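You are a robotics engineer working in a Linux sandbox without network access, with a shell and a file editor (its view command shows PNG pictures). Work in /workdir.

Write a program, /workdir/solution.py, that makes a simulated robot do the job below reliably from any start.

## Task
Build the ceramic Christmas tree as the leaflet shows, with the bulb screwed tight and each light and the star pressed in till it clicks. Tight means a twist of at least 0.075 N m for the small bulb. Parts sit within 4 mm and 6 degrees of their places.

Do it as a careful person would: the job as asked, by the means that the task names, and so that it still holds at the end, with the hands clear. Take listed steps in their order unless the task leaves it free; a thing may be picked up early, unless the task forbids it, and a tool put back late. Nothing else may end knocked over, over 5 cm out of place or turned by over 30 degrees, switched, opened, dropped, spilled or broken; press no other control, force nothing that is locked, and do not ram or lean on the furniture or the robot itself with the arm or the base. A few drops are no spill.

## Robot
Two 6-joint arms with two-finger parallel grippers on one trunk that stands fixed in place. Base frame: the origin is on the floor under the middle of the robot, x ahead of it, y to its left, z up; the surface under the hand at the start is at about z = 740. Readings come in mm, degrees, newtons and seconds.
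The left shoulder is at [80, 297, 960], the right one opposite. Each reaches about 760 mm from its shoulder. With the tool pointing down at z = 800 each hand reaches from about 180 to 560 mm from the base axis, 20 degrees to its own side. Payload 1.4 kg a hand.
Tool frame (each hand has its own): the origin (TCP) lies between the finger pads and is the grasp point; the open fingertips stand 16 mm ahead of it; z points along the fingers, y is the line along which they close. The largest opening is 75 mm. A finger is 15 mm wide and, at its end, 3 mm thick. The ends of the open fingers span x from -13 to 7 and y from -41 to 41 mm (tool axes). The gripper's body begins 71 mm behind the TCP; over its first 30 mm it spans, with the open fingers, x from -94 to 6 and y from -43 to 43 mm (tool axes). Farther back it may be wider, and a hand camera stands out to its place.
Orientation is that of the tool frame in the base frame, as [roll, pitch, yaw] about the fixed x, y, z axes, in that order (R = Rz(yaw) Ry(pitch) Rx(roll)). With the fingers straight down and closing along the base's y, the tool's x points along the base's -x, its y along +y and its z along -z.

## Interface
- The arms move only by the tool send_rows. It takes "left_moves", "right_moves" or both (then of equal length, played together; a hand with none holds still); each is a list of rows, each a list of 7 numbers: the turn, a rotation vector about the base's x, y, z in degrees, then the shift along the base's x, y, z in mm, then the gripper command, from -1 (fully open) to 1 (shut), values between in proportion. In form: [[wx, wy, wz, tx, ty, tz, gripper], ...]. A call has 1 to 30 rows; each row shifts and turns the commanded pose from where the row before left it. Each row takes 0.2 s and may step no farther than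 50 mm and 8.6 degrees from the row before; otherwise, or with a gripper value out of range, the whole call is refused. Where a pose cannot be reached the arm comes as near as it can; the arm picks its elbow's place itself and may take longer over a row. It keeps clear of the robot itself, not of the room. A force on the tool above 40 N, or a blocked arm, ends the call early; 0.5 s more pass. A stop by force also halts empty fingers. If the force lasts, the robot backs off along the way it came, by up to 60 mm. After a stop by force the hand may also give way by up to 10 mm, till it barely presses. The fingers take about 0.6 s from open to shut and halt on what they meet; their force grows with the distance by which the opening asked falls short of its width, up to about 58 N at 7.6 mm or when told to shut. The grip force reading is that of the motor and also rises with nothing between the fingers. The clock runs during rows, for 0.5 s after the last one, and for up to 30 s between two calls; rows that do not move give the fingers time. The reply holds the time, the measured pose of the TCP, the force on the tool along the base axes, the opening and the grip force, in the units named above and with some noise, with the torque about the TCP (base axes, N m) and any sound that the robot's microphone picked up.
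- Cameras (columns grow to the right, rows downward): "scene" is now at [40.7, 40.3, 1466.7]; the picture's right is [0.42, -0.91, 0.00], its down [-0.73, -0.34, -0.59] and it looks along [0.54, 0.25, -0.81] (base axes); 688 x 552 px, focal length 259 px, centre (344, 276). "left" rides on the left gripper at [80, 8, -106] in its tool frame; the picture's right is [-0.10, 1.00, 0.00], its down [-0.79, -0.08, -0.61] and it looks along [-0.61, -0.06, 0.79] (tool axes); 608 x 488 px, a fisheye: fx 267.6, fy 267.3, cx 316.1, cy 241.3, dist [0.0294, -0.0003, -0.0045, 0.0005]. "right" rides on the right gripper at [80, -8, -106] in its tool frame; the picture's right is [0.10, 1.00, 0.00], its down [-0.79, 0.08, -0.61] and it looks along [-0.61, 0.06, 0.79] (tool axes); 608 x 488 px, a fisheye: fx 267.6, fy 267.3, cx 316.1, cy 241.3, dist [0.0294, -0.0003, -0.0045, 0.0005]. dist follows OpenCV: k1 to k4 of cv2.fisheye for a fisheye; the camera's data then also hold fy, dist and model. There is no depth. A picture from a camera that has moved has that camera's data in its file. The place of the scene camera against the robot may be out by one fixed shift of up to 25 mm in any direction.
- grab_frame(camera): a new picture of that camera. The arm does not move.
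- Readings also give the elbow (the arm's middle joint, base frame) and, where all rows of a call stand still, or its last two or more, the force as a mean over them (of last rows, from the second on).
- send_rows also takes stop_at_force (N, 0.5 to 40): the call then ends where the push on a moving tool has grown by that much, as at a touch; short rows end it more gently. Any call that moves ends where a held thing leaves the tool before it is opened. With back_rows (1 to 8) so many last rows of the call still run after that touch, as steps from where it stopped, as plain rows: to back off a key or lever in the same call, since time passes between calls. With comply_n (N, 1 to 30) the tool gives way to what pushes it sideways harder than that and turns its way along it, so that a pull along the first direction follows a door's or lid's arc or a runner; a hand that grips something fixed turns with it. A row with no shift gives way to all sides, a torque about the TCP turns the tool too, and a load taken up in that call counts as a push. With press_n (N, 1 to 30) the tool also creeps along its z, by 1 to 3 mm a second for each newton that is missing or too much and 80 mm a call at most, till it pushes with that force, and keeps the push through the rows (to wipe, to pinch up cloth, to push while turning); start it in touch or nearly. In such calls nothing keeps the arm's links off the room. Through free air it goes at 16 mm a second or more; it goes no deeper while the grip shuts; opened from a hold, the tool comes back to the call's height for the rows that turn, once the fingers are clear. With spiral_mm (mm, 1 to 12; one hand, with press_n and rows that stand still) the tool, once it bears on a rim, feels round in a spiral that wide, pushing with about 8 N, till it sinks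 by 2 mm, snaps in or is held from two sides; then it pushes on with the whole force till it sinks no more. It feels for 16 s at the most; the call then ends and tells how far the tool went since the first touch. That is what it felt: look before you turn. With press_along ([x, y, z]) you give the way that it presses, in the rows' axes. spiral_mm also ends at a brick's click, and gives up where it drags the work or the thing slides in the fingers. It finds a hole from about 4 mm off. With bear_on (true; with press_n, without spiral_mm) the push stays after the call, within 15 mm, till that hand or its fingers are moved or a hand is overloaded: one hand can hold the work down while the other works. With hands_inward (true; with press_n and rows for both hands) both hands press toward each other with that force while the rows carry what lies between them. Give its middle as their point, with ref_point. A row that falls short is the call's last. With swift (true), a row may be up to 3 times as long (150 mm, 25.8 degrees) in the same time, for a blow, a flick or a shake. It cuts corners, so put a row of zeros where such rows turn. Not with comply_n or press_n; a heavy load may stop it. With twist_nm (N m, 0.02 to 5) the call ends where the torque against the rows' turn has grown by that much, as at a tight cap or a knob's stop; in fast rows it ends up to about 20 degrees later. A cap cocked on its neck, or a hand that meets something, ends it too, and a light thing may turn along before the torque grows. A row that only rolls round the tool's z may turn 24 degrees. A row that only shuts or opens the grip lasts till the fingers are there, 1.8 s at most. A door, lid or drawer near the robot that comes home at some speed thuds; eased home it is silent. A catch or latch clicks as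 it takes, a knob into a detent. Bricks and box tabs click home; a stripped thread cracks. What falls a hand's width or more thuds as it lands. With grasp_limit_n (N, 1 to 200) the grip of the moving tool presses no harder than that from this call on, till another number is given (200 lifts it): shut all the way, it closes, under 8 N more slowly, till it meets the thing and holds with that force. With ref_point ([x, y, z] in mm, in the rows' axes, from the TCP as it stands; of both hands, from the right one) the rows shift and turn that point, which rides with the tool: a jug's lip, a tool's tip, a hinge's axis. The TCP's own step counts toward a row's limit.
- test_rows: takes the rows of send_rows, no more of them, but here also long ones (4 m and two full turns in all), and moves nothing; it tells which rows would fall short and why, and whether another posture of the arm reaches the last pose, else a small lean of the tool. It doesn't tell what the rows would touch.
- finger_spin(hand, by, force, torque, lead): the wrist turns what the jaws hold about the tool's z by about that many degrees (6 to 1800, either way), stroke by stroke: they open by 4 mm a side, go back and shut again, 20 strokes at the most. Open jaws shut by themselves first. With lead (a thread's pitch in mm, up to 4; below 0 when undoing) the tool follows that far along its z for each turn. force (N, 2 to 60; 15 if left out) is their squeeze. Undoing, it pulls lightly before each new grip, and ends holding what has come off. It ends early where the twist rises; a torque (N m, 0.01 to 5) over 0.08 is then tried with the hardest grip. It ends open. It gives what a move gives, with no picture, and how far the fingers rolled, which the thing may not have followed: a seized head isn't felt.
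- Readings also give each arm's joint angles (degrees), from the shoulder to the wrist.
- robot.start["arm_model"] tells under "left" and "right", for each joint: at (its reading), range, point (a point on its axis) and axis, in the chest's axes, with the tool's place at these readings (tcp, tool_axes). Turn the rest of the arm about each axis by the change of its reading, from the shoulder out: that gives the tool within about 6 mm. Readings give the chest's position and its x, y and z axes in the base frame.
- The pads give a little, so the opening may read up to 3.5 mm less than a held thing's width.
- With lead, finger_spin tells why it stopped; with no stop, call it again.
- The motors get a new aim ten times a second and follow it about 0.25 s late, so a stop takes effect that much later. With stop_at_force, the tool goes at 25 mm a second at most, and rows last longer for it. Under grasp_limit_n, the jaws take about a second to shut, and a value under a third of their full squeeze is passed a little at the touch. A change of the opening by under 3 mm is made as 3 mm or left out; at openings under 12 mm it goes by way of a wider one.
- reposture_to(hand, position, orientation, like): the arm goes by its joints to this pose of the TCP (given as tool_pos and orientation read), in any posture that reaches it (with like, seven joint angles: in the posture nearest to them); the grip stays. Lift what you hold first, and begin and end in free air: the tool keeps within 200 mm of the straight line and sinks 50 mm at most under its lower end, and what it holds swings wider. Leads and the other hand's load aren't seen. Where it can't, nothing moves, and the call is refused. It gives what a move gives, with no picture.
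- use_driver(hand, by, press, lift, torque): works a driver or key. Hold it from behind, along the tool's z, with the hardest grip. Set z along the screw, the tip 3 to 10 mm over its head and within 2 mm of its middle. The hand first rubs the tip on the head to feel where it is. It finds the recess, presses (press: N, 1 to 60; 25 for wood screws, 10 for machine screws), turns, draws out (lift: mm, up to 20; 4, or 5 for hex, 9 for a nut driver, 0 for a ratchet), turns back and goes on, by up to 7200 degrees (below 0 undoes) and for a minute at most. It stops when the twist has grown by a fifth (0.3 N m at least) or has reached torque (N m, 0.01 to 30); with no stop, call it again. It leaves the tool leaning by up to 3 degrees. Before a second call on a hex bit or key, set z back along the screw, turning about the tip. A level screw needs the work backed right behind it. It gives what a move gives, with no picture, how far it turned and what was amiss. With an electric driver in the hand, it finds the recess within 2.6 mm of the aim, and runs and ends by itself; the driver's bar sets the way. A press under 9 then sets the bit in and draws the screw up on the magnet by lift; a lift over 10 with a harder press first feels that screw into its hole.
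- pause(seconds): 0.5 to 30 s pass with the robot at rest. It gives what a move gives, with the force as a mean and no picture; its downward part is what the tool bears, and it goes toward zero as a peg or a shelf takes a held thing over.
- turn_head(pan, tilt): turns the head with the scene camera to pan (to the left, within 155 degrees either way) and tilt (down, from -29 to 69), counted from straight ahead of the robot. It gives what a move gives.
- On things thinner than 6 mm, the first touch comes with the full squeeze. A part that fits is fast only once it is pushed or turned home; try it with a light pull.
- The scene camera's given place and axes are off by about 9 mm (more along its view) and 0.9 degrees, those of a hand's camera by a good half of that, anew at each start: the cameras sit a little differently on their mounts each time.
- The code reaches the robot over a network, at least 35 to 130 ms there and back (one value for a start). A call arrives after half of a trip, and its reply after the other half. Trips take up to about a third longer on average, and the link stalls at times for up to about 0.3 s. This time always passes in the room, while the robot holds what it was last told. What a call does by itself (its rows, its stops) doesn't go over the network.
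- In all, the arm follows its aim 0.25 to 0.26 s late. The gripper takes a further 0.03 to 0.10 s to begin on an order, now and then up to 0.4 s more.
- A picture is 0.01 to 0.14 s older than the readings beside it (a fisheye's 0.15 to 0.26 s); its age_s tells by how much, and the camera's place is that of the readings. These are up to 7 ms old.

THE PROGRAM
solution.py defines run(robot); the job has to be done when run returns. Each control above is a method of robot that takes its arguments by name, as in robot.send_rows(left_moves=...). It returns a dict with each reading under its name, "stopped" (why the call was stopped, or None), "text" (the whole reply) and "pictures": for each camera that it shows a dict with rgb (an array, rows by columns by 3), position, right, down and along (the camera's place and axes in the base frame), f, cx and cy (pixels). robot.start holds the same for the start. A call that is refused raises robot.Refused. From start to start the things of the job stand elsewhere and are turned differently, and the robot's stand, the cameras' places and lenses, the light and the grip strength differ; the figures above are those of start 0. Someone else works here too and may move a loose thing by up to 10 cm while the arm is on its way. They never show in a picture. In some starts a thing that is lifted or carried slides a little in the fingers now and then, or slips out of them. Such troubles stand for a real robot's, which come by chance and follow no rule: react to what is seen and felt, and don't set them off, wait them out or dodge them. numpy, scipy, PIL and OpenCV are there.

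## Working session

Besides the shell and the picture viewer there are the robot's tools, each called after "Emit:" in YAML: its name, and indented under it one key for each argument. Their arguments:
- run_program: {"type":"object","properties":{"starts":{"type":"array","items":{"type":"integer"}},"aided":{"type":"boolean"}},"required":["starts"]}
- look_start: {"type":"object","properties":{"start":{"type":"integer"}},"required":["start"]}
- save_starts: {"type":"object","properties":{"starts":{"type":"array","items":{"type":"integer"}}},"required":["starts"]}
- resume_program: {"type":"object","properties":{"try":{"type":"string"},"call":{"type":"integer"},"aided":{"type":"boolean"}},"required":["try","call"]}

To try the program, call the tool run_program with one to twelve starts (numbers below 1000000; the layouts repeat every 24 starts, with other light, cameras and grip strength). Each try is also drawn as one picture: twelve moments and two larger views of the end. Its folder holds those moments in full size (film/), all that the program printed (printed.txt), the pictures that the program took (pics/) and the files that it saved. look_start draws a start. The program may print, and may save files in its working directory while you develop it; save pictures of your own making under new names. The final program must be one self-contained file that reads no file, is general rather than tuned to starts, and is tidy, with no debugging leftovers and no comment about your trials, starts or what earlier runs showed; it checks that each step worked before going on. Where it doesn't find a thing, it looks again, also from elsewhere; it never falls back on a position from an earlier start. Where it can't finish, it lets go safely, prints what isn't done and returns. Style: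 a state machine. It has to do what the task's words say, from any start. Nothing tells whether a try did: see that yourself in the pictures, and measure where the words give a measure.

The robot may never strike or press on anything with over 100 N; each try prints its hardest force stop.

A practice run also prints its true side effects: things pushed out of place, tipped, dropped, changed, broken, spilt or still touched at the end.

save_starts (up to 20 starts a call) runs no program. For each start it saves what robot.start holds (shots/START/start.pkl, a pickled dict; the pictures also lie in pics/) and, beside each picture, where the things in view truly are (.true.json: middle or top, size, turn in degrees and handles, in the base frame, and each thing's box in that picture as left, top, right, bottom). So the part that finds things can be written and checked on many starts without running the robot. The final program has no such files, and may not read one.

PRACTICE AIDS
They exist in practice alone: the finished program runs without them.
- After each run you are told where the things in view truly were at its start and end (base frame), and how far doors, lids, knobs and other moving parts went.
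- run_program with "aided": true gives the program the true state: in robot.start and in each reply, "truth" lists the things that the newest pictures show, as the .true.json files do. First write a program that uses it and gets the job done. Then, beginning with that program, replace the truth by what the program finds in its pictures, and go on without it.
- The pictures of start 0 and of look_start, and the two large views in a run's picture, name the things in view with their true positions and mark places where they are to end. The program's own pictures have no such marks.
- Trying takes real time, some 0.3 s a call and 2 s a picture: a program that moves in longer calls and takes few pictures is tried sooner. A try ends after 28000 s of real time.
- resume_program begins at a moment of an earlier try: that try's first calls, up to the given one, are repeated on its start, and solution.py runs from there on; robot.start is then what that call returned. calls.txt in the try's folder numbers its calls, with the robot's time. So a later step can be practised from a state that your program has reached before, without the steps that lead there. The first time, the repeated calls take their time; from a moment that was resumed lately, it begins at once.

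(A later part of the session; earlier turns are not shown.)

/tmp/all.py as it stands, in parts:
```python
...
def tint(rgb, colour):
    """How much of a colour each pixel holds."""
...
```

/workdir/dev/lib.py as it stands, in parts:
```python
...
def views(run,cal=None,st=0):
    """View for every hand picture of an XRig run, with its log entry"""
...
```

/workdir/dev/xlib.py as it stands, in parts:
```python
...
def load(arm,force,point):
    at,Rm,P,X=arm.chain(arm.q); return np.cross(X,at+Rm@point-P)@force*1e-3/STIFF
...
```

```bash
cd /workdir/dev; cat xlib.py xhead.py x.sh build.sh lib.py drawlib.py
```

```text
class Shim:
    def __init__(s,robot):
        s.r=robot; s.start=robot.start if 'arm_model' in robot.start and robot.start['time_s']<0.5 else START0; s.Refused=robot.Refused
    def __getattr__(s,k): return getattr(s.r,k)
class XRig(Rig):
    def __init__(s,robot,grips=(-1,-1)):
        s.log=[]; Rig.__init__(s,Shim(robot))
        for a,g in zip(s.arms,grips):
            a.calibration=np.array(CAL0[a.name]); a.grip=g
            if 'left_tool_pos' in robot.start:
                a.q=np.array(robot.start[a.name+'_joint angles'])[JOINTS]; a.read(robot.start); a.aim=a.q.copy()
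    def take(s,r):
        Rig.take(s,r); s.log.append(dict(r={k:v for k,v in r.items() if k!='pictures'},q=[a.q.copy() for a in s.arms],drift=[a.drift.copy() for a in s.arms]))
        if r['stopped']: print('  STOP',r['stopped'])
        t=[l for l in r['text'].split('\n') if not l.startswith(('left_','right_','chest','head','time_s','left joints','right joints','stopped in','stops so far'))]
        t=' | '.join(t)
        if t.strip() not in('taken',''): print('  TEXT',t[:300])
        return r
    def play(s,arm,path,still=2,**o):
        r=Rig.play(s,arm,path,still,**o); s.log[-1]['aim']=[a.aim.copy() for a in s.arms]; return r
    def grab(s,arm,tag='',names=()):
        n=arm if isinstance(arm,str) else arm.name
        r=s.robot.grab_frame(camera=n)
        s.log.append(dict(pic=n,tag=tag,q=[a.q.copy() for a in s.arms],drift=[a.drift.copy() for a in s.arms],pose=[a.pose() for a in s.arms],truth=r.get('truth')))
        T=r.get('truth') or []
        if isinstance(T,dict): T=T.get('things',[])
        s.truth=T
        for t in T:
            for nm,at in names:
                if nm in t['name'] and np.linalg.norm(np.array(t['centre'])-at)<60: print('  TRUTH',tag,t['name'],t['centre'],t['yaw'],t['tilt'])
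        return r['pictures'][n]
    def show(s,arm,tag=''):
        p,R=arm.pose(); print(tag,'#%d'%len(s.log),arm.name[0],p,'z',R[:,2],'lag',arm.aim-arm.q,'F',arm.force,'gap',arm.gap,s.reply[arm.name+'_finger_force'])
    def goto(s,arm,p,R,speed=35,**o):
        q=arm.solve(np.array(p,float),R)
        if q is None: q=arm.solve(np.array(p,float),R,arm.home)
        if q is None: raise Trouble('ik %s'%(p,))
        return s.follow(arm,[q],speed,**o)
    def save(s): pickle.dump(s.log,open('log.pkl','wb'))
def run(robot):
    x=XRig(robot,GRIPS)
    if 'STATE' in globals():
        for k,a in enumerate(x.arms): a.aim=np.array(STATE['aim'][k]); a.drift=np.array(STATE['drift'][k])
    try: experiment(x,x.left,x.right)
    finally: x.save()
GRIPS=(-1,-1)
def find(x,name,near=None,cam='scene'):
    x.grab(cam); c=[t for t in x.truth if name in t['name']]
    if near is not None: c.sort(key=lambda t:np.linalg.norm(np.array(t['centre'])[:2]-np.array(near)[:2]))
    if not c: print('  not seen',name); return None
    print('  FOUND',c[0]['name'],c[0]['centre'],c[0]['yaw'],c[0]['tilt'],c[0]['foot_top_z']); return c[0]
def view(x,arm,target,dist,yaw,ang,beta=20,roll=0,tag='',names=()):
    R=attitude(yaw,ang-37.7+beta,roll); d=turn([0,0,yaw])@np.array([np.sin(np.radians(ang)),0,-np.cos(np.radians(ang))])
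    x.goto(arm,np.array(target)-d*dist-R@arm.mount()[0],R,still=3); x.grab(arm,tag,names)
def radial(arm,p): return bearing(np.array(p[:2])-arm.foot[:2])
def lower(x,arm,depth,limit,step=1.5,point=np.zeros(3),show=True):
    p0,R0=arm.pose(); p0=p0+R0@point; f0=arm.force[2]
    for k in range(1,int(depth/step)+8):
        p,R=arm.pose(); p=p+R@point
        if p0[2]-p[2]>depth: break
        x.nudge(arm,np.r_[0.7*(p0-p)[:2],-step],point,still=1)
        p,R=arm.pose()
        if show: print('   low',p+R@point,'F',arm.force)
        if arm.force[2]-f0>limit: break
STIFF=np.array([6.5,6.5,6.5,0.21,0.18,0.18])
def load(arm,force,point):
    at,Rm,P,X=arm.chain(arm.q); return np.cross(X,at+Rm@point-P)@force*1e-3/STIFF
def tp(arm,point):
    p,R=arm.pose(); return p+R@point
def swing(x,arm,point,by,lift=0,speed=20):
    p,R=arm.pose(); c=p+R@point+[0,0,lift]; q=arm.q; path=[]
    for a in np.linspace(0,by,int(abs(by)/8)+2):
        A=turn([0,0,a])@R; q=arm.solve(c-A@point,A,q); path.append(q)
    x.follow(arm,path,speed)

def look(x,a): return View(x.grab(a),a)
LINK=np.array([0.02,0.02,0.02,0.85,1.5,0.0])
def push(x,arm,force,point,Rgoal,gain=0.8):
    at,Rm,P,X=arm.chain(arm.q); J=np.cross(X,at+Rm@point-P); tau=J@force*1e-3
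    now=(arm.aim-arm.q)*STIFF; Rt=arm.pose(arm.q-LINK*now)[1]; err=turn_of(Rgoal@Rt.T)
    dq=np.linalg.solve(np.vstack([np.radians(J.T),X.T]),np.r_[0,0,0,gain*err])
    x.play(arm,x.steps(arm,arm.aim,arm.q+tau/STIFF+LINK*(tau-now)+dq,12),1); return err
BULB_CAP=[[(0,4.6),(1,5.5),(11,5.5)]]
BULB_GLASS=[[(11,7.0),(16,9.2),(22,10.7),(28,11),(34,10.4),(40,8.6),(46,6),(50,3.8),(51,2)]]
BRASS=[[(0,10.8)]]; BRASS_HOLE=[[(-0.5,6.3)]]
def tpick(x,a,G,A,h,gap,force=200,touch=True):
    x.jaws(a,gap); x.goto(a,G-A@h+[0,0,60],A); x.move(a,G-A@h+[0,0,10],A,15); x.settle(a,G+[0,0,6],h); x.grab(a)
    lower(x,a,10 if touch else 5,1.5,1.2,h,False); x.jaws(a,0,force); x.show(a,'gripped'); x.grab(a)
    p,Rm=a.pose(); x.move(a,p+[0,0,70],Rm,15)


import pickle
np.set_printoptions(precision=2,suppress=True,linewidth=170)
START0={'stopped': None, 'time_s': 0.0, 'left_tool_pos': [294.8, 266.0, 969.1], 'left_orientation': [179.6, 0.4, 179.4], 'left_ft_force': [0.2, -0.5, 1.0], 'left_wrist_torque': [-0.02, 0.02, -0.05], 'left_finger_gap': 74.9, 'left_finger_force': 0.0, 'left_joint angles': [7.3, 1.6, 0.0, 105.4, 72.6, 90.5, 6.8], 'left_elbow': [86.9, 296.1, 1223.9], 'right_tool_pos': [303.0, -380.8, 967.3], 'right_orientation': [-179.7, -0.7, 179.4], 'right_ft_force': [0.7, -0.3, 0.0], 'right_wrist_torque': [-0.01, 0.01, -0.01], 'right_finger_gap': 74.9, 'right_finger_force': 0.1, 'right_joint angles': [-15.5, 6.3, 0.0, 101.0, 73.3, 90.5, -14.9], 'right_elbow': [107.1, -313.0, 1222.1], 'chest position': [-0.0, -0.0, 960.0], 'chest axes': [[1.0, -0.0002, 0.0], [0.0002, 1.0, 0.0], [0.0, 0.0, 1.0]], 'head pan, tilt': [24.9, 53.8], 'arm_model': {'left': {'at': [7.34, 1.61, 0.0, 105.36, 72.65, 90.5, 6.8], 'range': [[-148.0, 173.0], [-88.0, 118.0], [0.0, 0.0], [2.0, 175.0], [-88.0, 88.0], [2.0, 178.0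], [-118.0, 118.0]], 'point': [[60.0, 300.0, -40.9], [79.8, 297.4, 0.0], [79.8, 297.4, 0.0], [87.2, 296.5, 263.9], [337.0, 264.3, 249.8], [376.7, 259.2, 176.0], [337.7, 264.5, 140.5]], 'axis': [[0.0, 0.0, -1.0], [0.1278, 0.9918, 0.0], [0.0, 0.0, 0.0], [0.1278, 0.9918, 0.0], [0.1278, 0.9918, 0.0], [0.9918, -0.1278, 0.0066], [-0.0077, -0.0077, 0.9999]], 'slides': [False, False, False, False, False, False, False], 'tcp': [294.8, 266.0, 9.1], 'tool_axes': [[-0.9999, 0.0094, -0.0076], [0.0093, 0.9999, 0.0078], [0.0077, 0.0077, -0.9999]]}, 'right': {'at': [-15.53, 6.26, 0.0, 101.01, 73.28, 90.5, -14.93], 'range': [[-148.0, 173.0], [-88.0, 118.0], [0.0, 0.0], [2.0, 175.0], [-88.0, 88.0], [2.0, 178.0], [-118.0, 118.0]], 'point': [[60.0, -300.0, -40.9], [79.3, -305.3, 0.0], [79.3, -305.3, 0.0], [107.0, -313.0, 262.4], [349.6, -380.4, 247.0], [387.0, -390.9, 172.6], [348.5, -380.5, 137.7]], 'axis': [[0.0, 0.0, 1.0], [0.2677, 0.9635, 0.0], [0.0, 0.0, 0.0], [0.2677, 0.9635, 0.0], [0.2677, 0.9635, 0.0], [-0.9635, 0.2677, 0.0096], [-0.0115, -0.0058, -0.9999]], 'slides': [False, False, False, False, False, False, False], 'tcp': [303.0, -380.8, 7.2], 'tool_axes': [[-0.9999, 0.0104, 0.0115], [0.0104, 0.9999, -0.0059], [-0.0115, -0.0058, -0.9999]]}}, 'pictures': {'scene': {'position': [40.7, 40.3, 1466.7], 'right': [0.4212, -0.907, 0.0], 'down': [-0.732, -0.3399, -0.5904], 'along': [0.5355, 0.2487, -0.8071], 'f': 259.4, 'cx': 344.0, 'cy': 276.0, 'age_s': 0.02}, 'right': {'position': [225.6, -387.5, 1073.5], 'right': [-0.0867, 0.9962, -0.0053], 'down': [0.7948, 0.0723, 0.6026], 'along': [0.6006, 0.048, -0.7981], 'f': 267.6, 'cx': 316.1, 'cy': 241.3, 'fy': 267.3, 'dist': [0.0294, -0.0003, -0.0045, 0.0005], 'model': 'fisheye', 'age_s': 0.217}, 'left': {'position': [215.0, 273.4, 1074.3], 'right':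 [0.1074, 0.9942, 0.008], 'down': [0.7815, -0.0894, 0.6174], 'along': [0.6145, -0.0601, -0.7866], 'f': 267.6, 'cx': 316.1, 'cy': 241.3, 'fy': 267.3, 'dist': [0.0294, -0.0003, -0.0045, 0.0005], 'model': 'fisheye', 'age_s': 0.196}}}
CAL0={'left':[-0.22,0.84,-0.24,-3.9,-0.55,-0.45,0.97,0.64,0.39,-0.63,-0.07,-0.81,-16.36,1.22,0.88,0.07,-1.37],'right':[0.41,0.12,0.08,-1.53,1.58,-1.09,2.38,-1.28,-10.33,-0.41,-0.26,1.34,-7.46,2.03,-1.23,0.03,-1.17]}
#!/bin/bash
cd /workdir; dev/build.sh dev/xhead.py dev/xlib.py "$@"
#!/bin/bash
# build.sh [experiment.py]
cd /workdir; cat dev/src/*.py "$@" > solution.py; python3 -m py_compile solution.py
import glob,pickle,json,os,sys
exec(compile(''.join(open(f).read() for f in sorted(glob.glob('/workdir/dev/src/*.py'))),'/tmp/all.py','exec'))
open('/tmp/all.py','w').write(''.join(open(f).read() for f in sorted(glob.glob('/workdir/dev/src/*.py'))))
np.set_printoptions(precision=2,suppress=True,linewidth=170)
CAL0={'left':[-0.22,0.84,-0.24,-3.9,-0.55,-0.45,0.97,0.64,0.39,-0.63,-0.07,-0.81,-16.36,1.22,0.88,0.07,-1.37],'right':[0.41,0.12,0.08,-1.53,1.58,-1.09,2.38,-1.28,-10.33,-0.41,-0.26,1.34,-7.46,2.03,-1.23,0.03,-1.17]}
def start(i): return pickle.load(open(f'/workdir/shots/{i}/start.pkl','rb'))
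def picture(f):
    d=json.load(open(f[:-4]+'.json')); d['rgb']=cv2.imread(f)[...,::-1].copy(); return d
def arm0(name,st=0,cal=None):
    A=Arm(name,start(st)); A.calibration=np.array((cal or CAL0)[name]); return A
def views(run,cal=None,st=0):
    """View for every hand picture of an XRig run, with its log entry"""
    log=[e for e in pickle.load(open(f'/workdir/runs/{run}/log.pkl','rb')) if 'pic' in e]
    fs=[f for f in sorted(glob.glob(f'/workdir/runs/{run}/pics/*.png')) if not os.path.basename(f).startswith('000')]
    fs=fs[len(fs)-len(log):]; out={}; A={n:arm0(n,st,cal) for n in('left','right')}
    for f,e in zip(fs,log):
        if e['pic']=='scene': continue
        a=A[e['pic']]; k=int(e['pic']=='right'); a.q=e['q'][k]; a.drift=e['drift'][k]
        v=View(picture(f),a); v.e=e; v.f=f; out[os.path.basename(f)[:-4]]=v
    return out
from lib import *
import time
def draw(v,items,c,half=40,k=6):
    c=np.round(v.project(c)).astype(int); im=cv2.resize(v.rgb[c[1]-half:c[1]+half,c[0]-half:c[0]+half,::-1].clip(0,255).astype(np.uint8),None,fx=k,fy=k,interpolation=cv2.INTER_CUBIC)
    for sh,o,a in items:
        P,N=outline(v,sh,o,a)
        for p in v.project(P): cv2.circle(im,tuple(np.round((p-c+half+.5)*k-.5).astype(int)),1,(255,255,0),-1)
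    return im[::-1,::-1]
if __name__=='__main__':
  out=[]
  for run,kr,kl in (('017','093_right','094_left'),('017','102_right','103_left'),('018','115_right','116_left'),('018','135_right','136_left')):
    V=views(run+'_start0'); r,l=V[kr],V[kl]; S0=np.array([411,171,799.]); P0=r.tool_at+r.tool_axes@[16.93,0,25.75]; t=time.time()
    sr=sight(r,'white',SOCKET,S0,UP,7); sl=sight(l,'dark',SOCKET_HOLE,S0,UP,7); pr=sight(r,'red',LIGHT_FOOT,P0,UP,6); pl=sight(l,'red',LIGHT_FOOT,P0,UP,7)
    S=crossing(r,sr[0],l,sl[0]); P=crossing(r,pr[0],l,pl[0]); print(S,P,S-P,'kin',P-P0,[round(a[1],2) for a in (sr,sl,pr,pl)],round(time.time()-t,2))
    out.append(np.vstack([draw(r,[(SOCKET,sr[0],UP),(LIGHT_FOOT,pr[0],UP)],(S+P)/2),draw(l,[(SOCKET_HOLE,sl[0],UP),(LIGHT_FOOT,pl[0],UP)],(S+P)/2)]))
  cv2.imwrite('/tmp/m.png',np.hstack(out))
```

```bash
cd /workdir/dev; cat ex/e8.py cal6.py ex/e10.py ex/e12.py ex/e13.py; cat vis.py | head -60
```

```text
def experiment(x,L,R):
    import time
    for a in x.arms: a.calibration=np.zeros(17)
    def post(arm,yaw,r=300,z=1000,pitch=15):
        x.follow(arm,[arm.solve(np.r_[arm.foot[:2],z]+r*heading(yaw),attitude(yaw,pitch),arm.home)],45,still=3)
    def look(arm): return View(x.grab(arm),arm)
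    board=None; S=[]
    post(R,-10); post(L,10)
    for arm,yaws in ((R,(0,42)),(L,(50,10,-38))):
        for y in yaws:
            post(arm,y); v=look(arm)
        h=dark_holes(v,np.array([450,0,0]),260); m=match_board(h); print(arm.name,len(h),m and (len(m[0]),m[2]))
        if m is None: post(arm,10*arm.side); continue
        S.append((v,v.project(m[0]),m[1])); board=m[2] if board is None else board
        x.jaws(arm,20); look(arm); x.jaws(arm,75)
        T=on_board(m[2],BOARD_MIDDLE)
        for q in viewpoints(arm,T,9):
            x.follow(arm,[q],45,still=3); v=look(arm); h=dark_holes(v,T,150); m=match_board(h); print(len(h),m and len(m[0]),end='; ')
            if m: S.append((v,v.project(m[0]),m[1]))
        post(arm,10*arm.side)
    t=time.time(); board,e=adjust(x.arms,S,board); print('board',board,e,time.time()-t); print(L.calibration); print(R.calibration)
    x.log.append(dict(cal={a.name:a.calibration for a in x.arms},board=board))
    for arm,yaws in ((R,(-25,10,45)),(L,(-35,0,35))):
        for y in yaws:
            post(arm,y,420,950,25); v=look(arm)
        post(arm,10*arm.side)
from lib import *
import time
Z={'left':np.zeros(17),'right':np.zeros(17)}
CAL={}
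for st in (0,2,6,15,17,22):
    V=views(f'015_start{st}',Z,st); arms={v.arm.name:v.arm for v in V.values()}; arms=[arms['left'],arms['right']]
    S=[];board=None
    for k,v in V.items():
        m=match_board(dark_holes(v,np.array([450,0,0]),260))
        if m and len(m[0])>=11: S.append((v,v.project(m[0]),m[1])); board=m[2]
    T=[]
    for a in arms:
        vs=[v for v in V.values() if v.arm is a]; T.append((vs[0],fingertips(vs)))
    board,r=adjust(arms,S,[],board)
    for rep in range(2):
        S=[]
        for k,v in V.items():
            v.place(); h=dark_holes(v,on_board(board,BOARD_MIDDLE),130)
            if len(h)<4: continue
            d=np.linalg.norm(h[:,None]-on_board(board,BOARD_HOLES),axis=2); n=d.argmin(1); ok=d.min(1)<4
            if ok.sum()>4: S.append((v,v.project(h[ok]),n[ok]))
        board,r=adjust(arms,S,T if rep else [],board)
        if rep==0:
            for v,px in T:
                v.place(); d=v.rays(px)@v.tool_axes; o=(v.at-v.tool_at)@v.tool_axes; print('  tips',v.arm.name,(o+d*((16-o[2])/d[:,2:])).ravel())
    print(st,len(S),'board',board,'rms',r.std().round(2),'tip res',r[-8:]/2); print(arms[0].calibration); print(arms[1].calibration)
    o=0;e=[]
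    for v,px,n in S: e.append(np.sqrt((r[o:o+2*len(n)]**2).mean())); o+=2*len(n)
    print(np.round(e,1)); CAL[st]=dict(left=arms[0].calibration,right=arms[1].calibration,board=board)
pickle.dump(CAL,open('cal015.pkl','wb'))
GRIPS=(1,-1)
def experiment(x,L,R):
    B=np.array([464,243,847.]); g=np.array([0,0,10.]); st=bearing(R.foot-B); print('station',st)
    x.jaws(L,75); p,Rm=L.pose(); C=p+Rm@g; print(C); C=np.r_[C[:2],842]; x.move(L,p+[0,0,20],Rm,15)
    by=wrap(st-153,60); A=attitude(st+90-by,25)
    x.goto(L,C-A@g+[0,0,20],A); x.move(L,C-A@g,A,15); x.settle(L,C,g); x.grab(L); x.jaws(L,0); x.show(L,'grip')
    swing(x,L,g,by,2.5); x.show(L,'turned'); lower(x,L,10,2,1.5,g); t=find(x,'large',cam='left')
    q0=L.q.copy(); x.play(L,[q0+load(L,[0,0,-15],g)],3); x.show(L,'press'); print(tp(L,g)); t=find(x,'large',cam='left')
    c=np.array([292,-171,745.85]); yaw=-46; A=attitude(yaw,-35); h=np.array([3,0,16.]); G=c-3*heading(yaw)
    x.jaws(R,26); x.goto(R,G-A@h+[0,0,60],A); x.grab(R); x.move(R,G-A@h+[0,0,10],A,15); x.settle(R,G+[0,0,6],h); x.grab(R)
    lower(x,R,10,1.5,1.2,h); x.show(R,'at'); x.grab(R)
    x.jaws(R,0); x.show(R,'gripped'); x.grab(R); p,Rm=R.pose(); x.move(R,p+[0,0,60],Rm,15); x.show(R,'lifted'); find(x,'red',c,'right')
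    down=A.T@-heading(yaw); tip=h+17*down; print('tip',tip,down)
    S=np.r_[t['centre'][:2],797]+89*heading(st+wrap(t['yaw']-st,60)); A=attitude(bearing(S-R.foot),55)
    x.goto(R,S+[0,0,70]-40*heading(st+180)-A@tip,A); x.move(R,S+[0,0,50]-A@tip,A,15,still=3); x.grab(R); x.grab(L)
    x.move(R,S+[0,0,25]-A@tip,A,15,still=3); x.grab(R); x.grab(L)
    x.move(R,S+[0,0,10]-A@tip,A,15); x.settle(R,S+[0,0,8],tip); x.show(R,'hover'); x.grab(R); x.grab(L); find(x,'red',S)
GRIPS=(1,1)
def look(x,a): return View(x.grab(a),a)
def measure(x,L,R,tip,S0,colour='red'):
    r,l=look(x,R),look(x,L); P0=r.tool_at+r.tool_axes@tip
    sr=sight(r,'white',SOCKET,S0,UP,7); sl=sight(l,'dark',SOCKET_HOLE,S0,UP,7); pr=sight(r,colour,LIGHT_FOOT,P0,UP,6); pl=sight(l,colour,LIGHT_FOOT,P0,UP,7)
    S=crossing(r,sr[0],l,sl[0]); P=crossing(r,pr[0],l,pl[0]); print('  S',S,'S-P',S-P,'kin',P-P0,np.array([a[1] for a in (sr,sl,pr,pl)])); return S,P
def experiment(x,L,R):
    L.aim=np.array([5.7,27.62,103.75,34.81,78.82,-29.54]); R.aim=np.array([52.15,43.52,94.86,-12.6,87.23,1.13])
    tip=np.array([16.93,0,25.75]); S=np.array([410,171,799.]); x.nudge(R,[0,0,3],tip,still=3)
    for k in range(4):
        S,P=measure(x,L,R,tip,S)
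        if np.linalg.norm((S-P)[:2])<0.5: break
        x.settle(R,tp(R,tip)+S-P+[0,0,6],tip,0.4,8); x.play(R,[],1)
    G=tp(R,tip)+S-P; print('G',G)
    for k in range(14):
        p=tp(R,tip); x.nudge(R,np.r_[0.6*(G-p)[:2],-1.5],tip,still=1); print('   ',tp(R,tip)-G,R.force,(R.aim-R.q)[3:])
        if (R.aim-R.q)[3]>2 or R.force[2]>4: break
    measure(x,L,R,tip,S); find(x,'red',G,'left')
    q0=R.q.copy()
    for F in (3,5,7,9,11,13,15,18):
        x.play(R,[q0+load(R,[0,0,-F],tip)],2); print(F,R.force,tp(R,tip)-G)
    x.grab(R); x.grab(L); find(x,'red',G,'left'); find(x,'large',G,'left')
    x.play(R,x.steps(R,R.aim,q0,10),2); x.jaws(R,24); x.show(R,'open'); p,Rm=R.pose(); x.move(R,p+[0,0,10]-30*Rm[:,2],Rm,15,still=3); x.grab(R); find(x,'red',G,'left')
STATE= {'aim': [[5.7, 27.62, 103.75, 34.81, 78.82, -29.54], [52.053, 45.41, 94.335, -12.6, 87.23, 1.13]], 'drift': [[0.0, 0.0, 0.94, -1.0, 0.0, 0.15], [-1.0, 1.0, -0.39, -1.0, -0.02, 0.67]]}
GRIPS=(1,1)
def experiment(x,L,R):
    tip=np.array([16.93,0,25.75]); G=np.array([410.67,172.61,801.91]); A=attitude(bearing(G-R.foot),55)
    for F in (4,4,7,10,13,16,19,22,25,28):
        e=push(x,R,np.array([0,0,-F]),tip,A); print(F,R.force,tp(R,tip)-G,e)
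        if F in (10,19,28): find(x,'red',G,'left')
    x.grab(R)
    for F in (15,5,0): push(x,R,np.array([0,0,-F]),tip,A)
    for F in (3,6):
        e=push(x,R,np.array([0,0,F]),tip,A); print(F,R.force,tp(R,tip)-G,e); find(x,'red',G,'left')
import numpy as np, cv2
from cam import proj, unproj
def lathe(*parts,n=20):
    a=np.arange(n)*2*np.pi/n; k=1/np.cos(np.pi/n)**0.5
    return [np.array([(r*k*np.cos(t),r*k*np.sin(t),s) for s,r in p for t in a]) for p in parts]
LIGHT=lathe([(-20,2.0),(-19.3,2.45),(-8,2.45)],[(-8.5,5.6),(-6,5.85),(3,5.85),(6,5.45),(9,4.85),(12,4.15),(15,3.05),(18,1.7),(20,0.5)])
def frame(a):
    x=np.cross([0.3,0.1,1.],a); x=x/np.linalg.norm(x) if np.linalg.norm(x)>1e-3 else np.array([1.,0,0]); return np.array([x,np.cross(a,x),a]).T
def sdf(px,pieces):
    out=None
    for u in pieces:
        H=u[cv2.convexHull(u.astype(np.float32),returnPoints=False)[:,0]]
        e=np.roll(H,-1,0)-H; n=np.c_[e[:,1],-e[:,0]]/(np.hypot(*e.T)[:,None]+1e-9)
        d=(px@n.T-(n*H).sum(1)).max(1); out=d if out is None else np.minimum(out,d)
    return out
def balance(rgb):
    f=rgb.astype(np.float32); s=f[20:200:3,120:500:3].reshape(-1,3); m=s.mean(1)
    g=s[(m>90)&(m<245)&(np.ptp(s,axis=1)<0.22*m)]
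    w=np.median(g,0) if len(g)>200 else np.ones(3)
    return f*(w.mean()/w).astype(np.float32)
def colour(f,name):
    r,g,b=f[...,0],f[...,1],f[...,2]
    if name=='red': c=r-g; B=(r>1.9*g)&(r>1.8*b)&(c>25)&(g<1.5*b+12)
    if name=='blue': c=b-r; B=(b>1.7*r)&(b>1.3*g)&(c>25)
    if name=='yellow': c=0.5*(r+g)-b; B=(g>2.15*b)&(r>g*1.05)&(r<1.75*g)&(c>40)
    return c,B
def soft(c,B):
    B=B.astype(np.uint8); k=np.ones((3,3),np.uint8)
    I=cv2.erode(B,k); O=1-cv2.dilate(B,k,iterations=2); G=lambda a:cv2.GaussianBlur(a.astype(np.float32),(0,0),2.0)
    wi=I+0.05*B; fg=G(c*wi)/(G(wi)+1e-6); bg=G(c*O)/(G(O)+1e-6)
    return np.where(I>0,1,np.where(O>0,0,np.clip((c-bg)/np.maximum(fg-bg,5),0,1)))
def lm(res,x,step,n=12,tol=0.02):
    x=np.array(x,float); step=np.array(step,float); r=res(x); lam=1e-3
    for _ in range(n):
        Jm=np.array([(res(x+s*e)-r) for s,e in zip(step,np.eye(len(x)))]).T; H=Jm.T@Jm; g=Jm.T@r
        for _ in range(5):
            d=-np.linalg.solve(H+lam*np.diag(np.diag(H))+1e-9*np.eye(len(x)),g); r2=res(x+d*step)
            if r2@r2<r@r: lam/=5; break
            lam*=10
        else: break
        x,r=x+d*step,r2
        if np.abs(d).max()<tol*10: break
    return x,r
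def blobs(f,name,lo=25):
    c,B=colour(f,name); B=cv2.morphologyEx(B.astype(np.uint8),cv2.MORPH_CLOSE,np.ones((3,3),np.uint8))
    for k in cv2.findContours(B,cv2.RETR_EXTERNAL,cv2.CHAIN_APPROX_NONE)[0]:
        x,y,w,h=cv2.boundingRect(k)
        if cv2.contourArea(k)<lo or x<7 or y<7 or x+w>600 or y+h>480: continue
        M=np.zeros((h+12,w+12),np.uint8); cv2.drawContours(M,[k-[x-6,y-6]],-1,1,-1)
        m=soft(c[y-6:y+h+6,x-6:x+w+6],M); yy,xx=np.nonzero(cv2.dilate(M,np.ones((9,9),np.uint8)))
        yield np.c_[xx+x-6,yy+y-6].astype(float),m[yy,xx]
def fit_lying(px,m,p,R,z=746):
    d=unproj(px[m>0.5])@R.T; P=(p+d*((z-p[2])/d[:,2])[:,None])[:,:2]; c=P.mean(0); v=np.linalg.eigh(np.cov(P.T))[1][:,1]; a=np.arctan2(v[1],v[0])
    def res(x):
        A=frame(np.array([np.cos(x[2]),np.sin(x[2]),0])); o=np.r_[x[:2],z]-p
        return 1/(1+np.exp(np.clip((sdf(px,[proj((Q@A.T+o)@R) for Q in LIGHT])-x[3])/0.55,-30,30)))-m
    o=[lm(res,[*c,a+k,0],[.05,.05,.003,.03]) for k in (0,np.pi)]; o.sort(key=lambda t:t[1]@t[1])
    return o[0][0],[(r@r)/np.sqrt(m.sum()) for x,r in o]
```

View /workdir/start0/pics/000_scene.png

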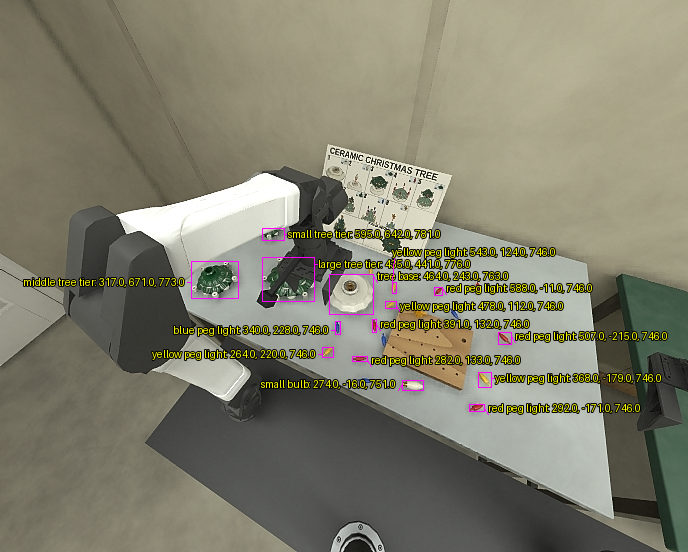

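```bash
cd /workdir; ls runs/015_start0/pics | grep png | tr '\n' ' '; cat dev/mont.py; cat dev/ex/e14.py dev/ex/e15.py dev/ex/e16.py dev/ex/e17.py | cut -c1-260
```

```text
000_left.png 000_right.png 000_scene.png 005_right.png 007_right.png 009_right.png 013_right.png 016_right.png 018_right.png 021_right.png 023_right.png 026_right.png 028_right.png 031_right.png 033_right.png 037_left.png 039_left.png 042_left.png 044_left.png 048_left.png 051_left.png 053_left.png 056_left.png 058_left.png 061_left.png 063_left.png 066_left.png 068_left.png 072_right.png 075_right.png 077_right.png 081_left.png 084_left.png 086_left.png import sys,cv2,numpy as np
# usage: mont.py out cols scale rot(0/1) [crop=x0,y0,x1,y1] files...
out,cols,sc,rot=sys.argv[1],int(sys.argv[2]),float(sys.argv[3]),int(sys.argv[4]); fs=sys.argv[5:]
crop=None
if fs[0].startswith('crop='): crop=[int(v) for v in fs[0][5:].split(',')]; fs=fs[1:]
ims=[]
for f in fs:
    im=cv2.imread(f)
    if crop: im=im[crop[1]:crop[3],crop[0]:crop[2]]
    if rot: im=im[::-1,::-1]
    im=cv2.resize(im,None,fx=sc,fy=sc,interpolation=cv2.INTER_CUBIC if sc>1 else cv2.INTER_AREA)
    cv2.putText(im,f.split('/')[-1][:-4],(4,14),0,0.5,(255,0,255),1); ims.append(im)
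h=max(i.shape[0] for i in ims); w=max(i.shape[1] for i in ims)
W=np.zeros((h*((len(ims)+cols-1)//cols),w*cols,3),np.uint8)
for k,i in enumerate(ims): W[k//cols*h:k//cols*h+i.shape[0],k%cols*w:k%cols*w+i.shape[1]]=i
cv2.imwrite(out,W)
def experiment(x,L,R):
    v=None; c=np.array([274,-16,751.]); A=attitude(106,0); x.goto(R,c+[0,0,90],A,still=3); v=look(x,R)
    o=c-25.5*heading(-74); a=heading(-74)
    for k in range(3):
        P,N=outline(v,BULB_GLASS,o,a); m=o+28*a
        s,sc,part=fit_edges(v,'white',P,N,[[5,0,0],[0,5,0],np.cross([0,0,.2],P-m)]); a=turn([0,0,np.degrees(.2*s[2])])@a; o=m+[5*s[0],5*s[1],0]-28*a; print(s,sc,part,o,bearing(a))
    G=o+28*a; h=np.array([0,0,6.]); A=attitude(bearing(-a),0)
    tpick(x,R,G,A,h,36,20); find(x,'bulb',cam='right')
    G=np.array([370,-60,758.4+11]); A=attitude(115,0); x.goto(R,G-A@h+[0,0,50],A); x.move(R,G-A@h+[0,0,8],A,15); x.settle(R,G+[0,0,5],h); lower(x,R,10,1.5,1.2,h,False); x.jaws(R,36)
    p,Rm=R.pose(); x.move(R,p+[0,0,60],Rm,15,still=3); t=find(x,'bulb',cam='right'); v=look(x,R)
    a=heading(-65); o=G-28*a
    for k in range(3):
        P,N=outline(v,BULB_GLASS,o,a); m=o+28*a
        s,sc,part=fit_edges(v,'white',P,N,[[5,0,0],[0,5,0],np.cross([0,0,.2],P-m)]); a=turn([0,0,np.degrees(.2*s[2])])@a; o=m+[5*s[0],5*s[1],0]-28*a; print(s,sc,part,o,bearing(a))
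    G=o+28*a; A=attitude(bearing(a),-35); h=np.array([1.1,0,8.4]); tpick(x,R,G,A,h,36,30); find(x,'bulb',cam='right')
    a=a*np.cos(np.radians(4))-UP*np.sin(np.radians(4)); down=A.T@-a; tip=h+28*down; pitch=np.degrees(np.arctan2(down[0],down[2])); print(tip,pitch)
    S=np.array([464,243,787.]); st=bearing(R.foot-S); AL=attitude(st+90,20)
    x.goto(L,S-AL@L.mount()[0]-130*heading(st+90)+[0,0,110]+60*heading(st+180)+[0,0,20],AL)
    A=attitude(st+180,pitch); x.goto(R,S+[0,0,60]-40*heading(st+180)-A@tip,A); x.move(R,S+[0,0,30]-A@tip,A,15,still=3); x.grab(R); x.grab(L)
    x.move(R,S+[0,0,12]-A@tip,A,15,still=3); x.grab(R); x.grab(L); find(x,'bulb',cam='left')
STATE= {'aim': [[-0.385, 34.692, 90.736, 42.168, 78.036, -35.491], [52.089, 62.558, 61.862, -2.585, 87.057, 1.13]], 'drift': [[-1.0, 1.0, -1.0, -1.0, 1.0, 1.0], [1.0, 1.0, 1.0, -1.0, -0.1, -1.0]]}
GRIPS=(-1,1)
def measure(x,L,R,tip,S0):
    r,l=look(x,R),look(x,L); P0=r.tool_at+r.tool_axes@tip; T=[[(-3,10.8),(0,10.8)]]
    sr=sight(r,'yellow',T,S0,UP,7); sl=sight(l,'yellow',[[(-12,10.8),(0,10.8)]],S0,UP,7); pr=sight(r,'yellow',BULB_CAP,P0,UP,7); pl=sight(l,'yellow',BULB_CAP,P0,UP,7)
    S=crossing(r,sr[0],l,sl[0]); P=crossing(r,pr[0],l,pl[0]); print('  S',S,'S-P',S-P,'kin',P-P0,np.array([a[1] for a in (sr,sl,pr,pl)])); return S,P
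def experiment(x,L,R):
    tip=np.array([25.1,0,22.82]); S=np.array([464,243,787.]); print(tp(R,tip)); x.jaws(L,0)
    A=attitude(bearing(S-R.foot),59); G=tp(R,tip)+[0,0,-20]
    for k in range(4):
        S,P=measure(x,L,R,tip,S)
        if k and np.linalg.norm((S-P)[:2])<0.6: break
        G=G+np.r_[(S-P)[:2],0] if k else tp(R,tip)+S-P
        x.follow(R,[R.solve(G+[-2,2,24]-A@tip,A),R.solve(G+[0,0,20]-A@tip,A),R.solve(G+[0,0,11]-A@tip,A)],8,still=3); print('   at',tp(R,tip)-G)
    h=(P-S)[2]; G=G+[0,0,11-h]
    x.follow(R,[R.solve(G+[0,0,-3]-A@tip,A)],3); print(tp(R,tip)-G,R.force); find(x,'bulb',cam='left')
    for F in (2,3,4): push(x,R,np.array([0,0,-F]),tip,A); print(F,tp(R,tip)-G,R.force)
    find(x,'bulb',cam='left'); x.grab(R); push(x,R,np.zeros(3),tip,A); x.jaws(R,36); find(x,'bulb',cam='left')
    p,Rm=R.pose(); x.move(R,p+[0,0,20]-50*Rm[:,2],Rm,15); x.goto(R,[330,-100,950],attitude(30,20)); find(x,'bulb',cam='left')
STATE= {'aim': [[-0.385, 34.692, 90.736, 42.168, 78.036, -35.491], [34.91, 6.983, 104.087, 51.095, 90.085, 6.807]], 'drift': [[-0.32, 1.0, -0.01, -0.08, -1.0, 0.17], [-1.0, -1.0, 1.0, 1.0, 1.0, 1.0]]}
GRIPS=(1,1-36/37.5)
def experiment(x,L,R):
    S=np.array([464,242,784+28.]); A=attitude(radial(L,S),0); h=np.array([0,0,8.])
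    x.jaws(L,40); x.goto(L,S+[0,0,60]-A@h,A,still=3); v=look(x,L)
    m,part=sight(v,'dark',[[(0,20.3)]],np.array([464,242,787.]),UP,8); m=v.on_level(v.project(m),787); print(m,part); S[:2]=m[:2]
    x.move(L,S+[0,0,10]-A@h,A,10); x.move(L,S-A@h,A,6); x.settle(L,S,h); x.show(L,'at'); x.grab(L); x.jaws(L,0,15); x.show(L,'grip'); find(x,'bulb',cam='left')
    for k in range(3):
        r=x.take(x.robot.finger_spin(hand='left',by=720,force=15,torque=0.1,lead=2)); x.show(L,'spun'); print(L.torque); find(x,'bulb',cam='left'); find(x,'base',cam='left')
GRIPS=(1-33/37.5,1-36/37.5)
def experiment(x,L,R):
    for t in (0.1,0.12,0.15,0.2,0.3,0.45):
        r=x.take(x.robot.finger_spin(hand='left',by=120,force=15,torque=t,lead=2)); print(t); find(x,'bulb',cam='left'); print([t['yaw'] for t in x.truth if 'base' in t['name']])
```

```bash
cd /workdir; P=runs/015_start0/pics; python3 dev/mont.py /tmp/m.png 3 1 1 $P/037_left.png $P/039_left.png $P/042_left.png $P/086_left.png $P/084_left.png $P/081_left.png $P/077_right.png $P/075_right.png $P/007_right.png
```

```text
(no output)
```

View /tmp/m.png

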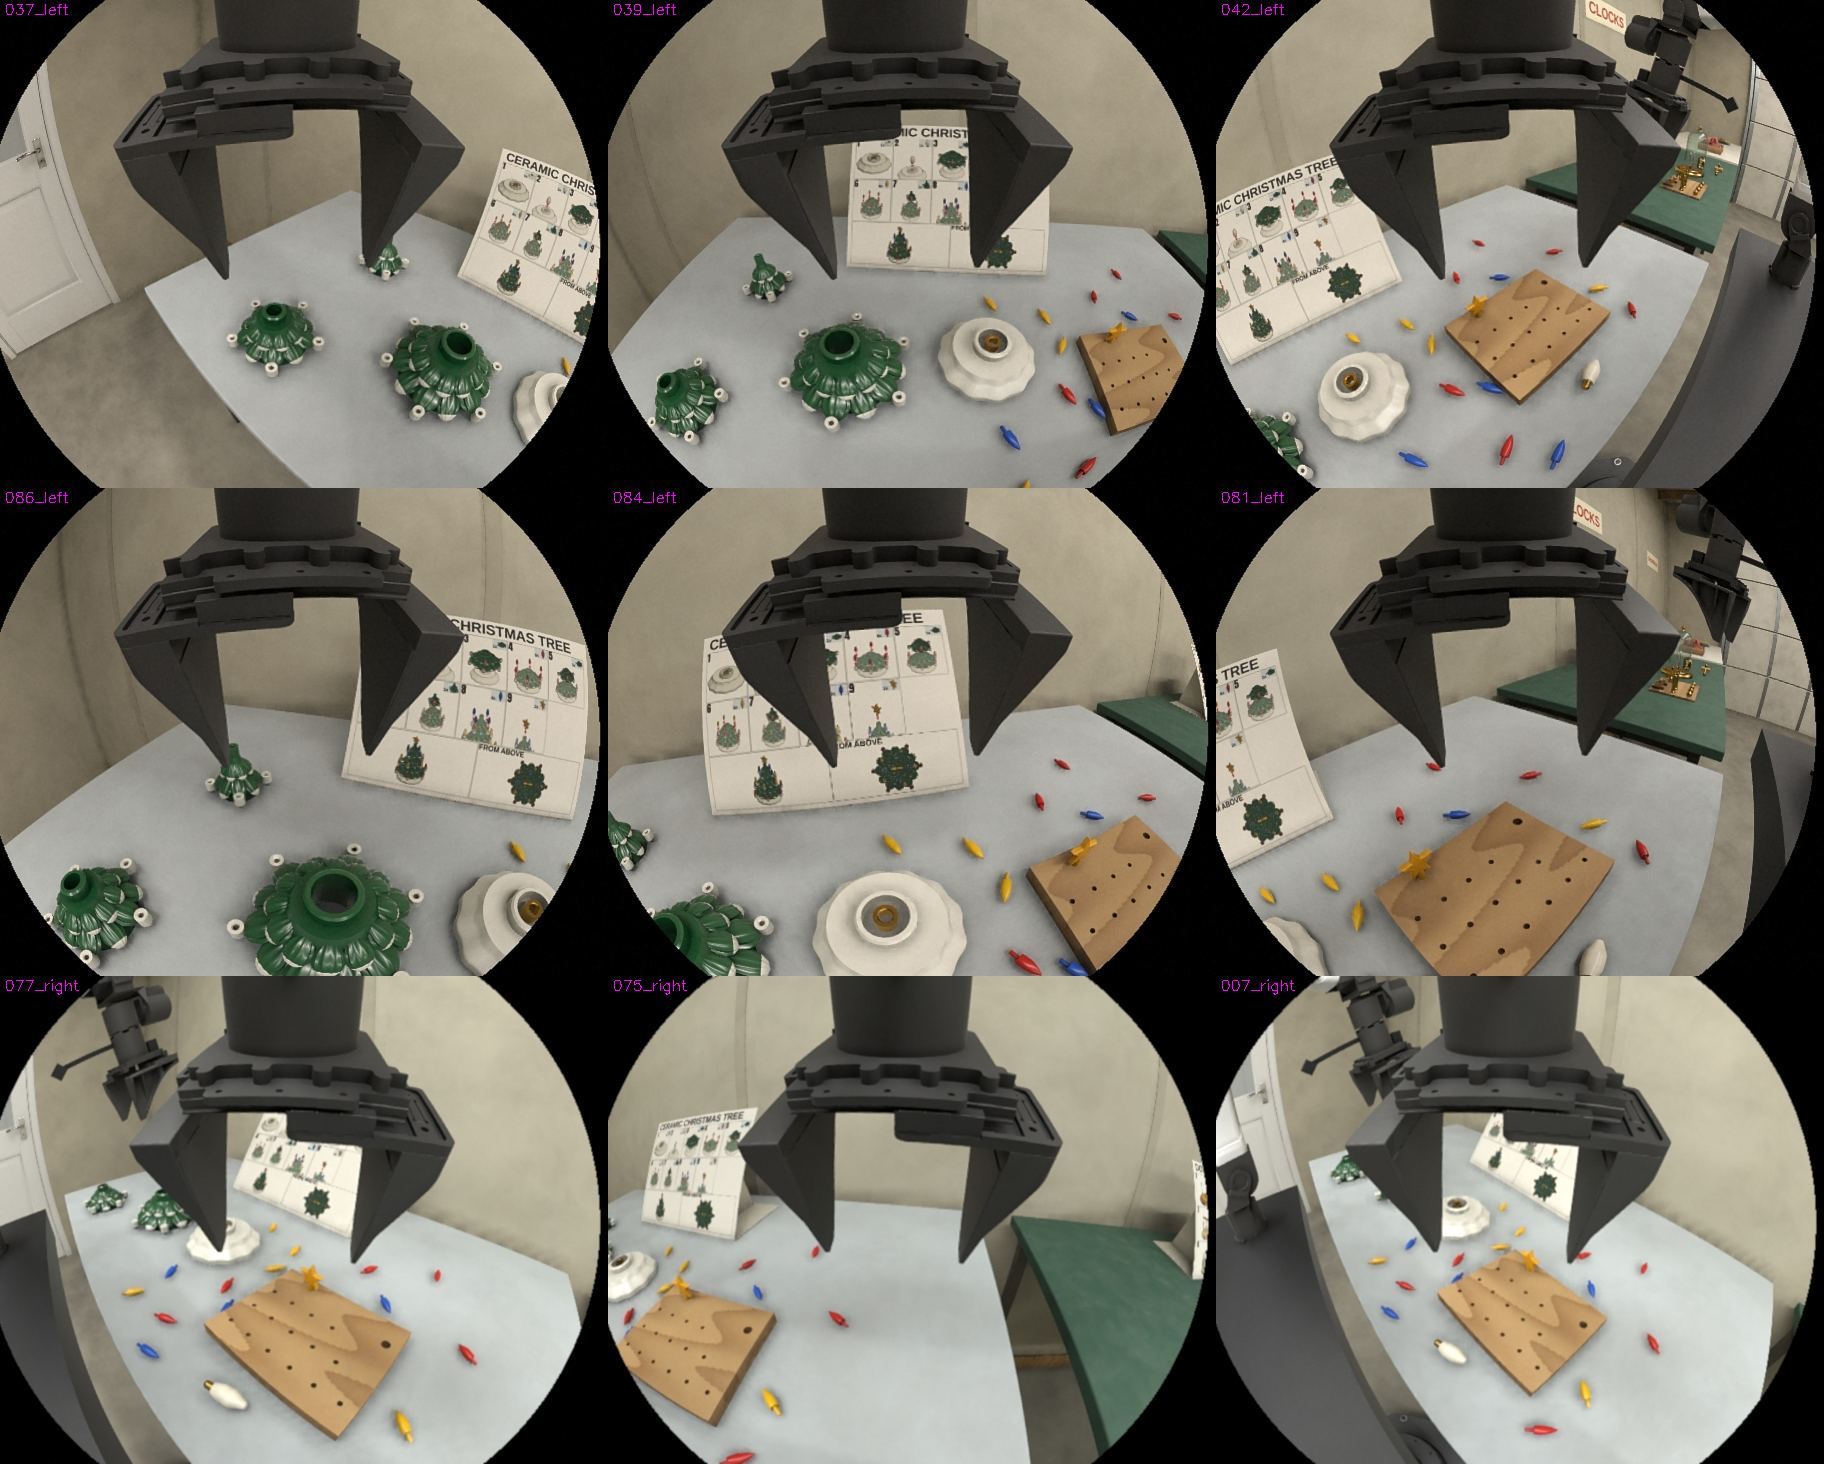

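```bash
cd /workdir/dev; cat > /tmp/t.py <<'E'
import sys; sys.path.insert(0,'/workdir/dev')
from lib import *
CAL=pickle.load(open('/workdir/dev/cal015.pkl','rb'))
out=[]
for st in (0,2,6,15,17,22):
    V=views(f'015_start{st}',CAL[st],st); ks=list(V); row=[]
    for k in (ks[-3],ks[-4]):
        v=V[k]; m=v.rgb.max(2)+15
        s=np.stack([tint(v.rgb,'blue')/m>0.27,tint(v.rgb,'yellow')/m>0.45,tint(v.rgb,'red')/m>0.45],-1)
        im=v.rgb[...,::-1].clip(0,255).astype(np.uint8).copy()
        for c,col in zip(range(3),((255,255,0),(0,0,0),(0,255,0))):
            cv2.drawContours(im,cv2.findContours(s[...,c].astype(np.uint8),cv2.RETR_EXTERNAL,cv2.CHAIN_APPROX_NONE)[0],-1,col,1)
        row.append(im[::-1,::-1][200:])
    print(st,v.arm.gains,V[ks[-3]].arm.gains)
    out.append(np.vstack(row))
cv2.imwrite('/tmp/m.png',np.vstack([np.hstack(out[:3]),np.hstack(out[3:])]))
E
python3 /tmp/t.py
```

```text
0 [1.01 0.99 1.  ] [0.99 0.99 1.03]
2 [0.99 0.98 1.03] [0.95 0.98 1.08]
6 [0.96 0.99 1.05] [0.92 0.99 1.1 ]
15 [0.97 1.01 1.03] [0.92 0.98 1.12]
17 [0.96 0.99 1.06] [0.94 0.98 1.09]
22 [0.98 0.99 1.03] [0.98 0.98 1.04]
```

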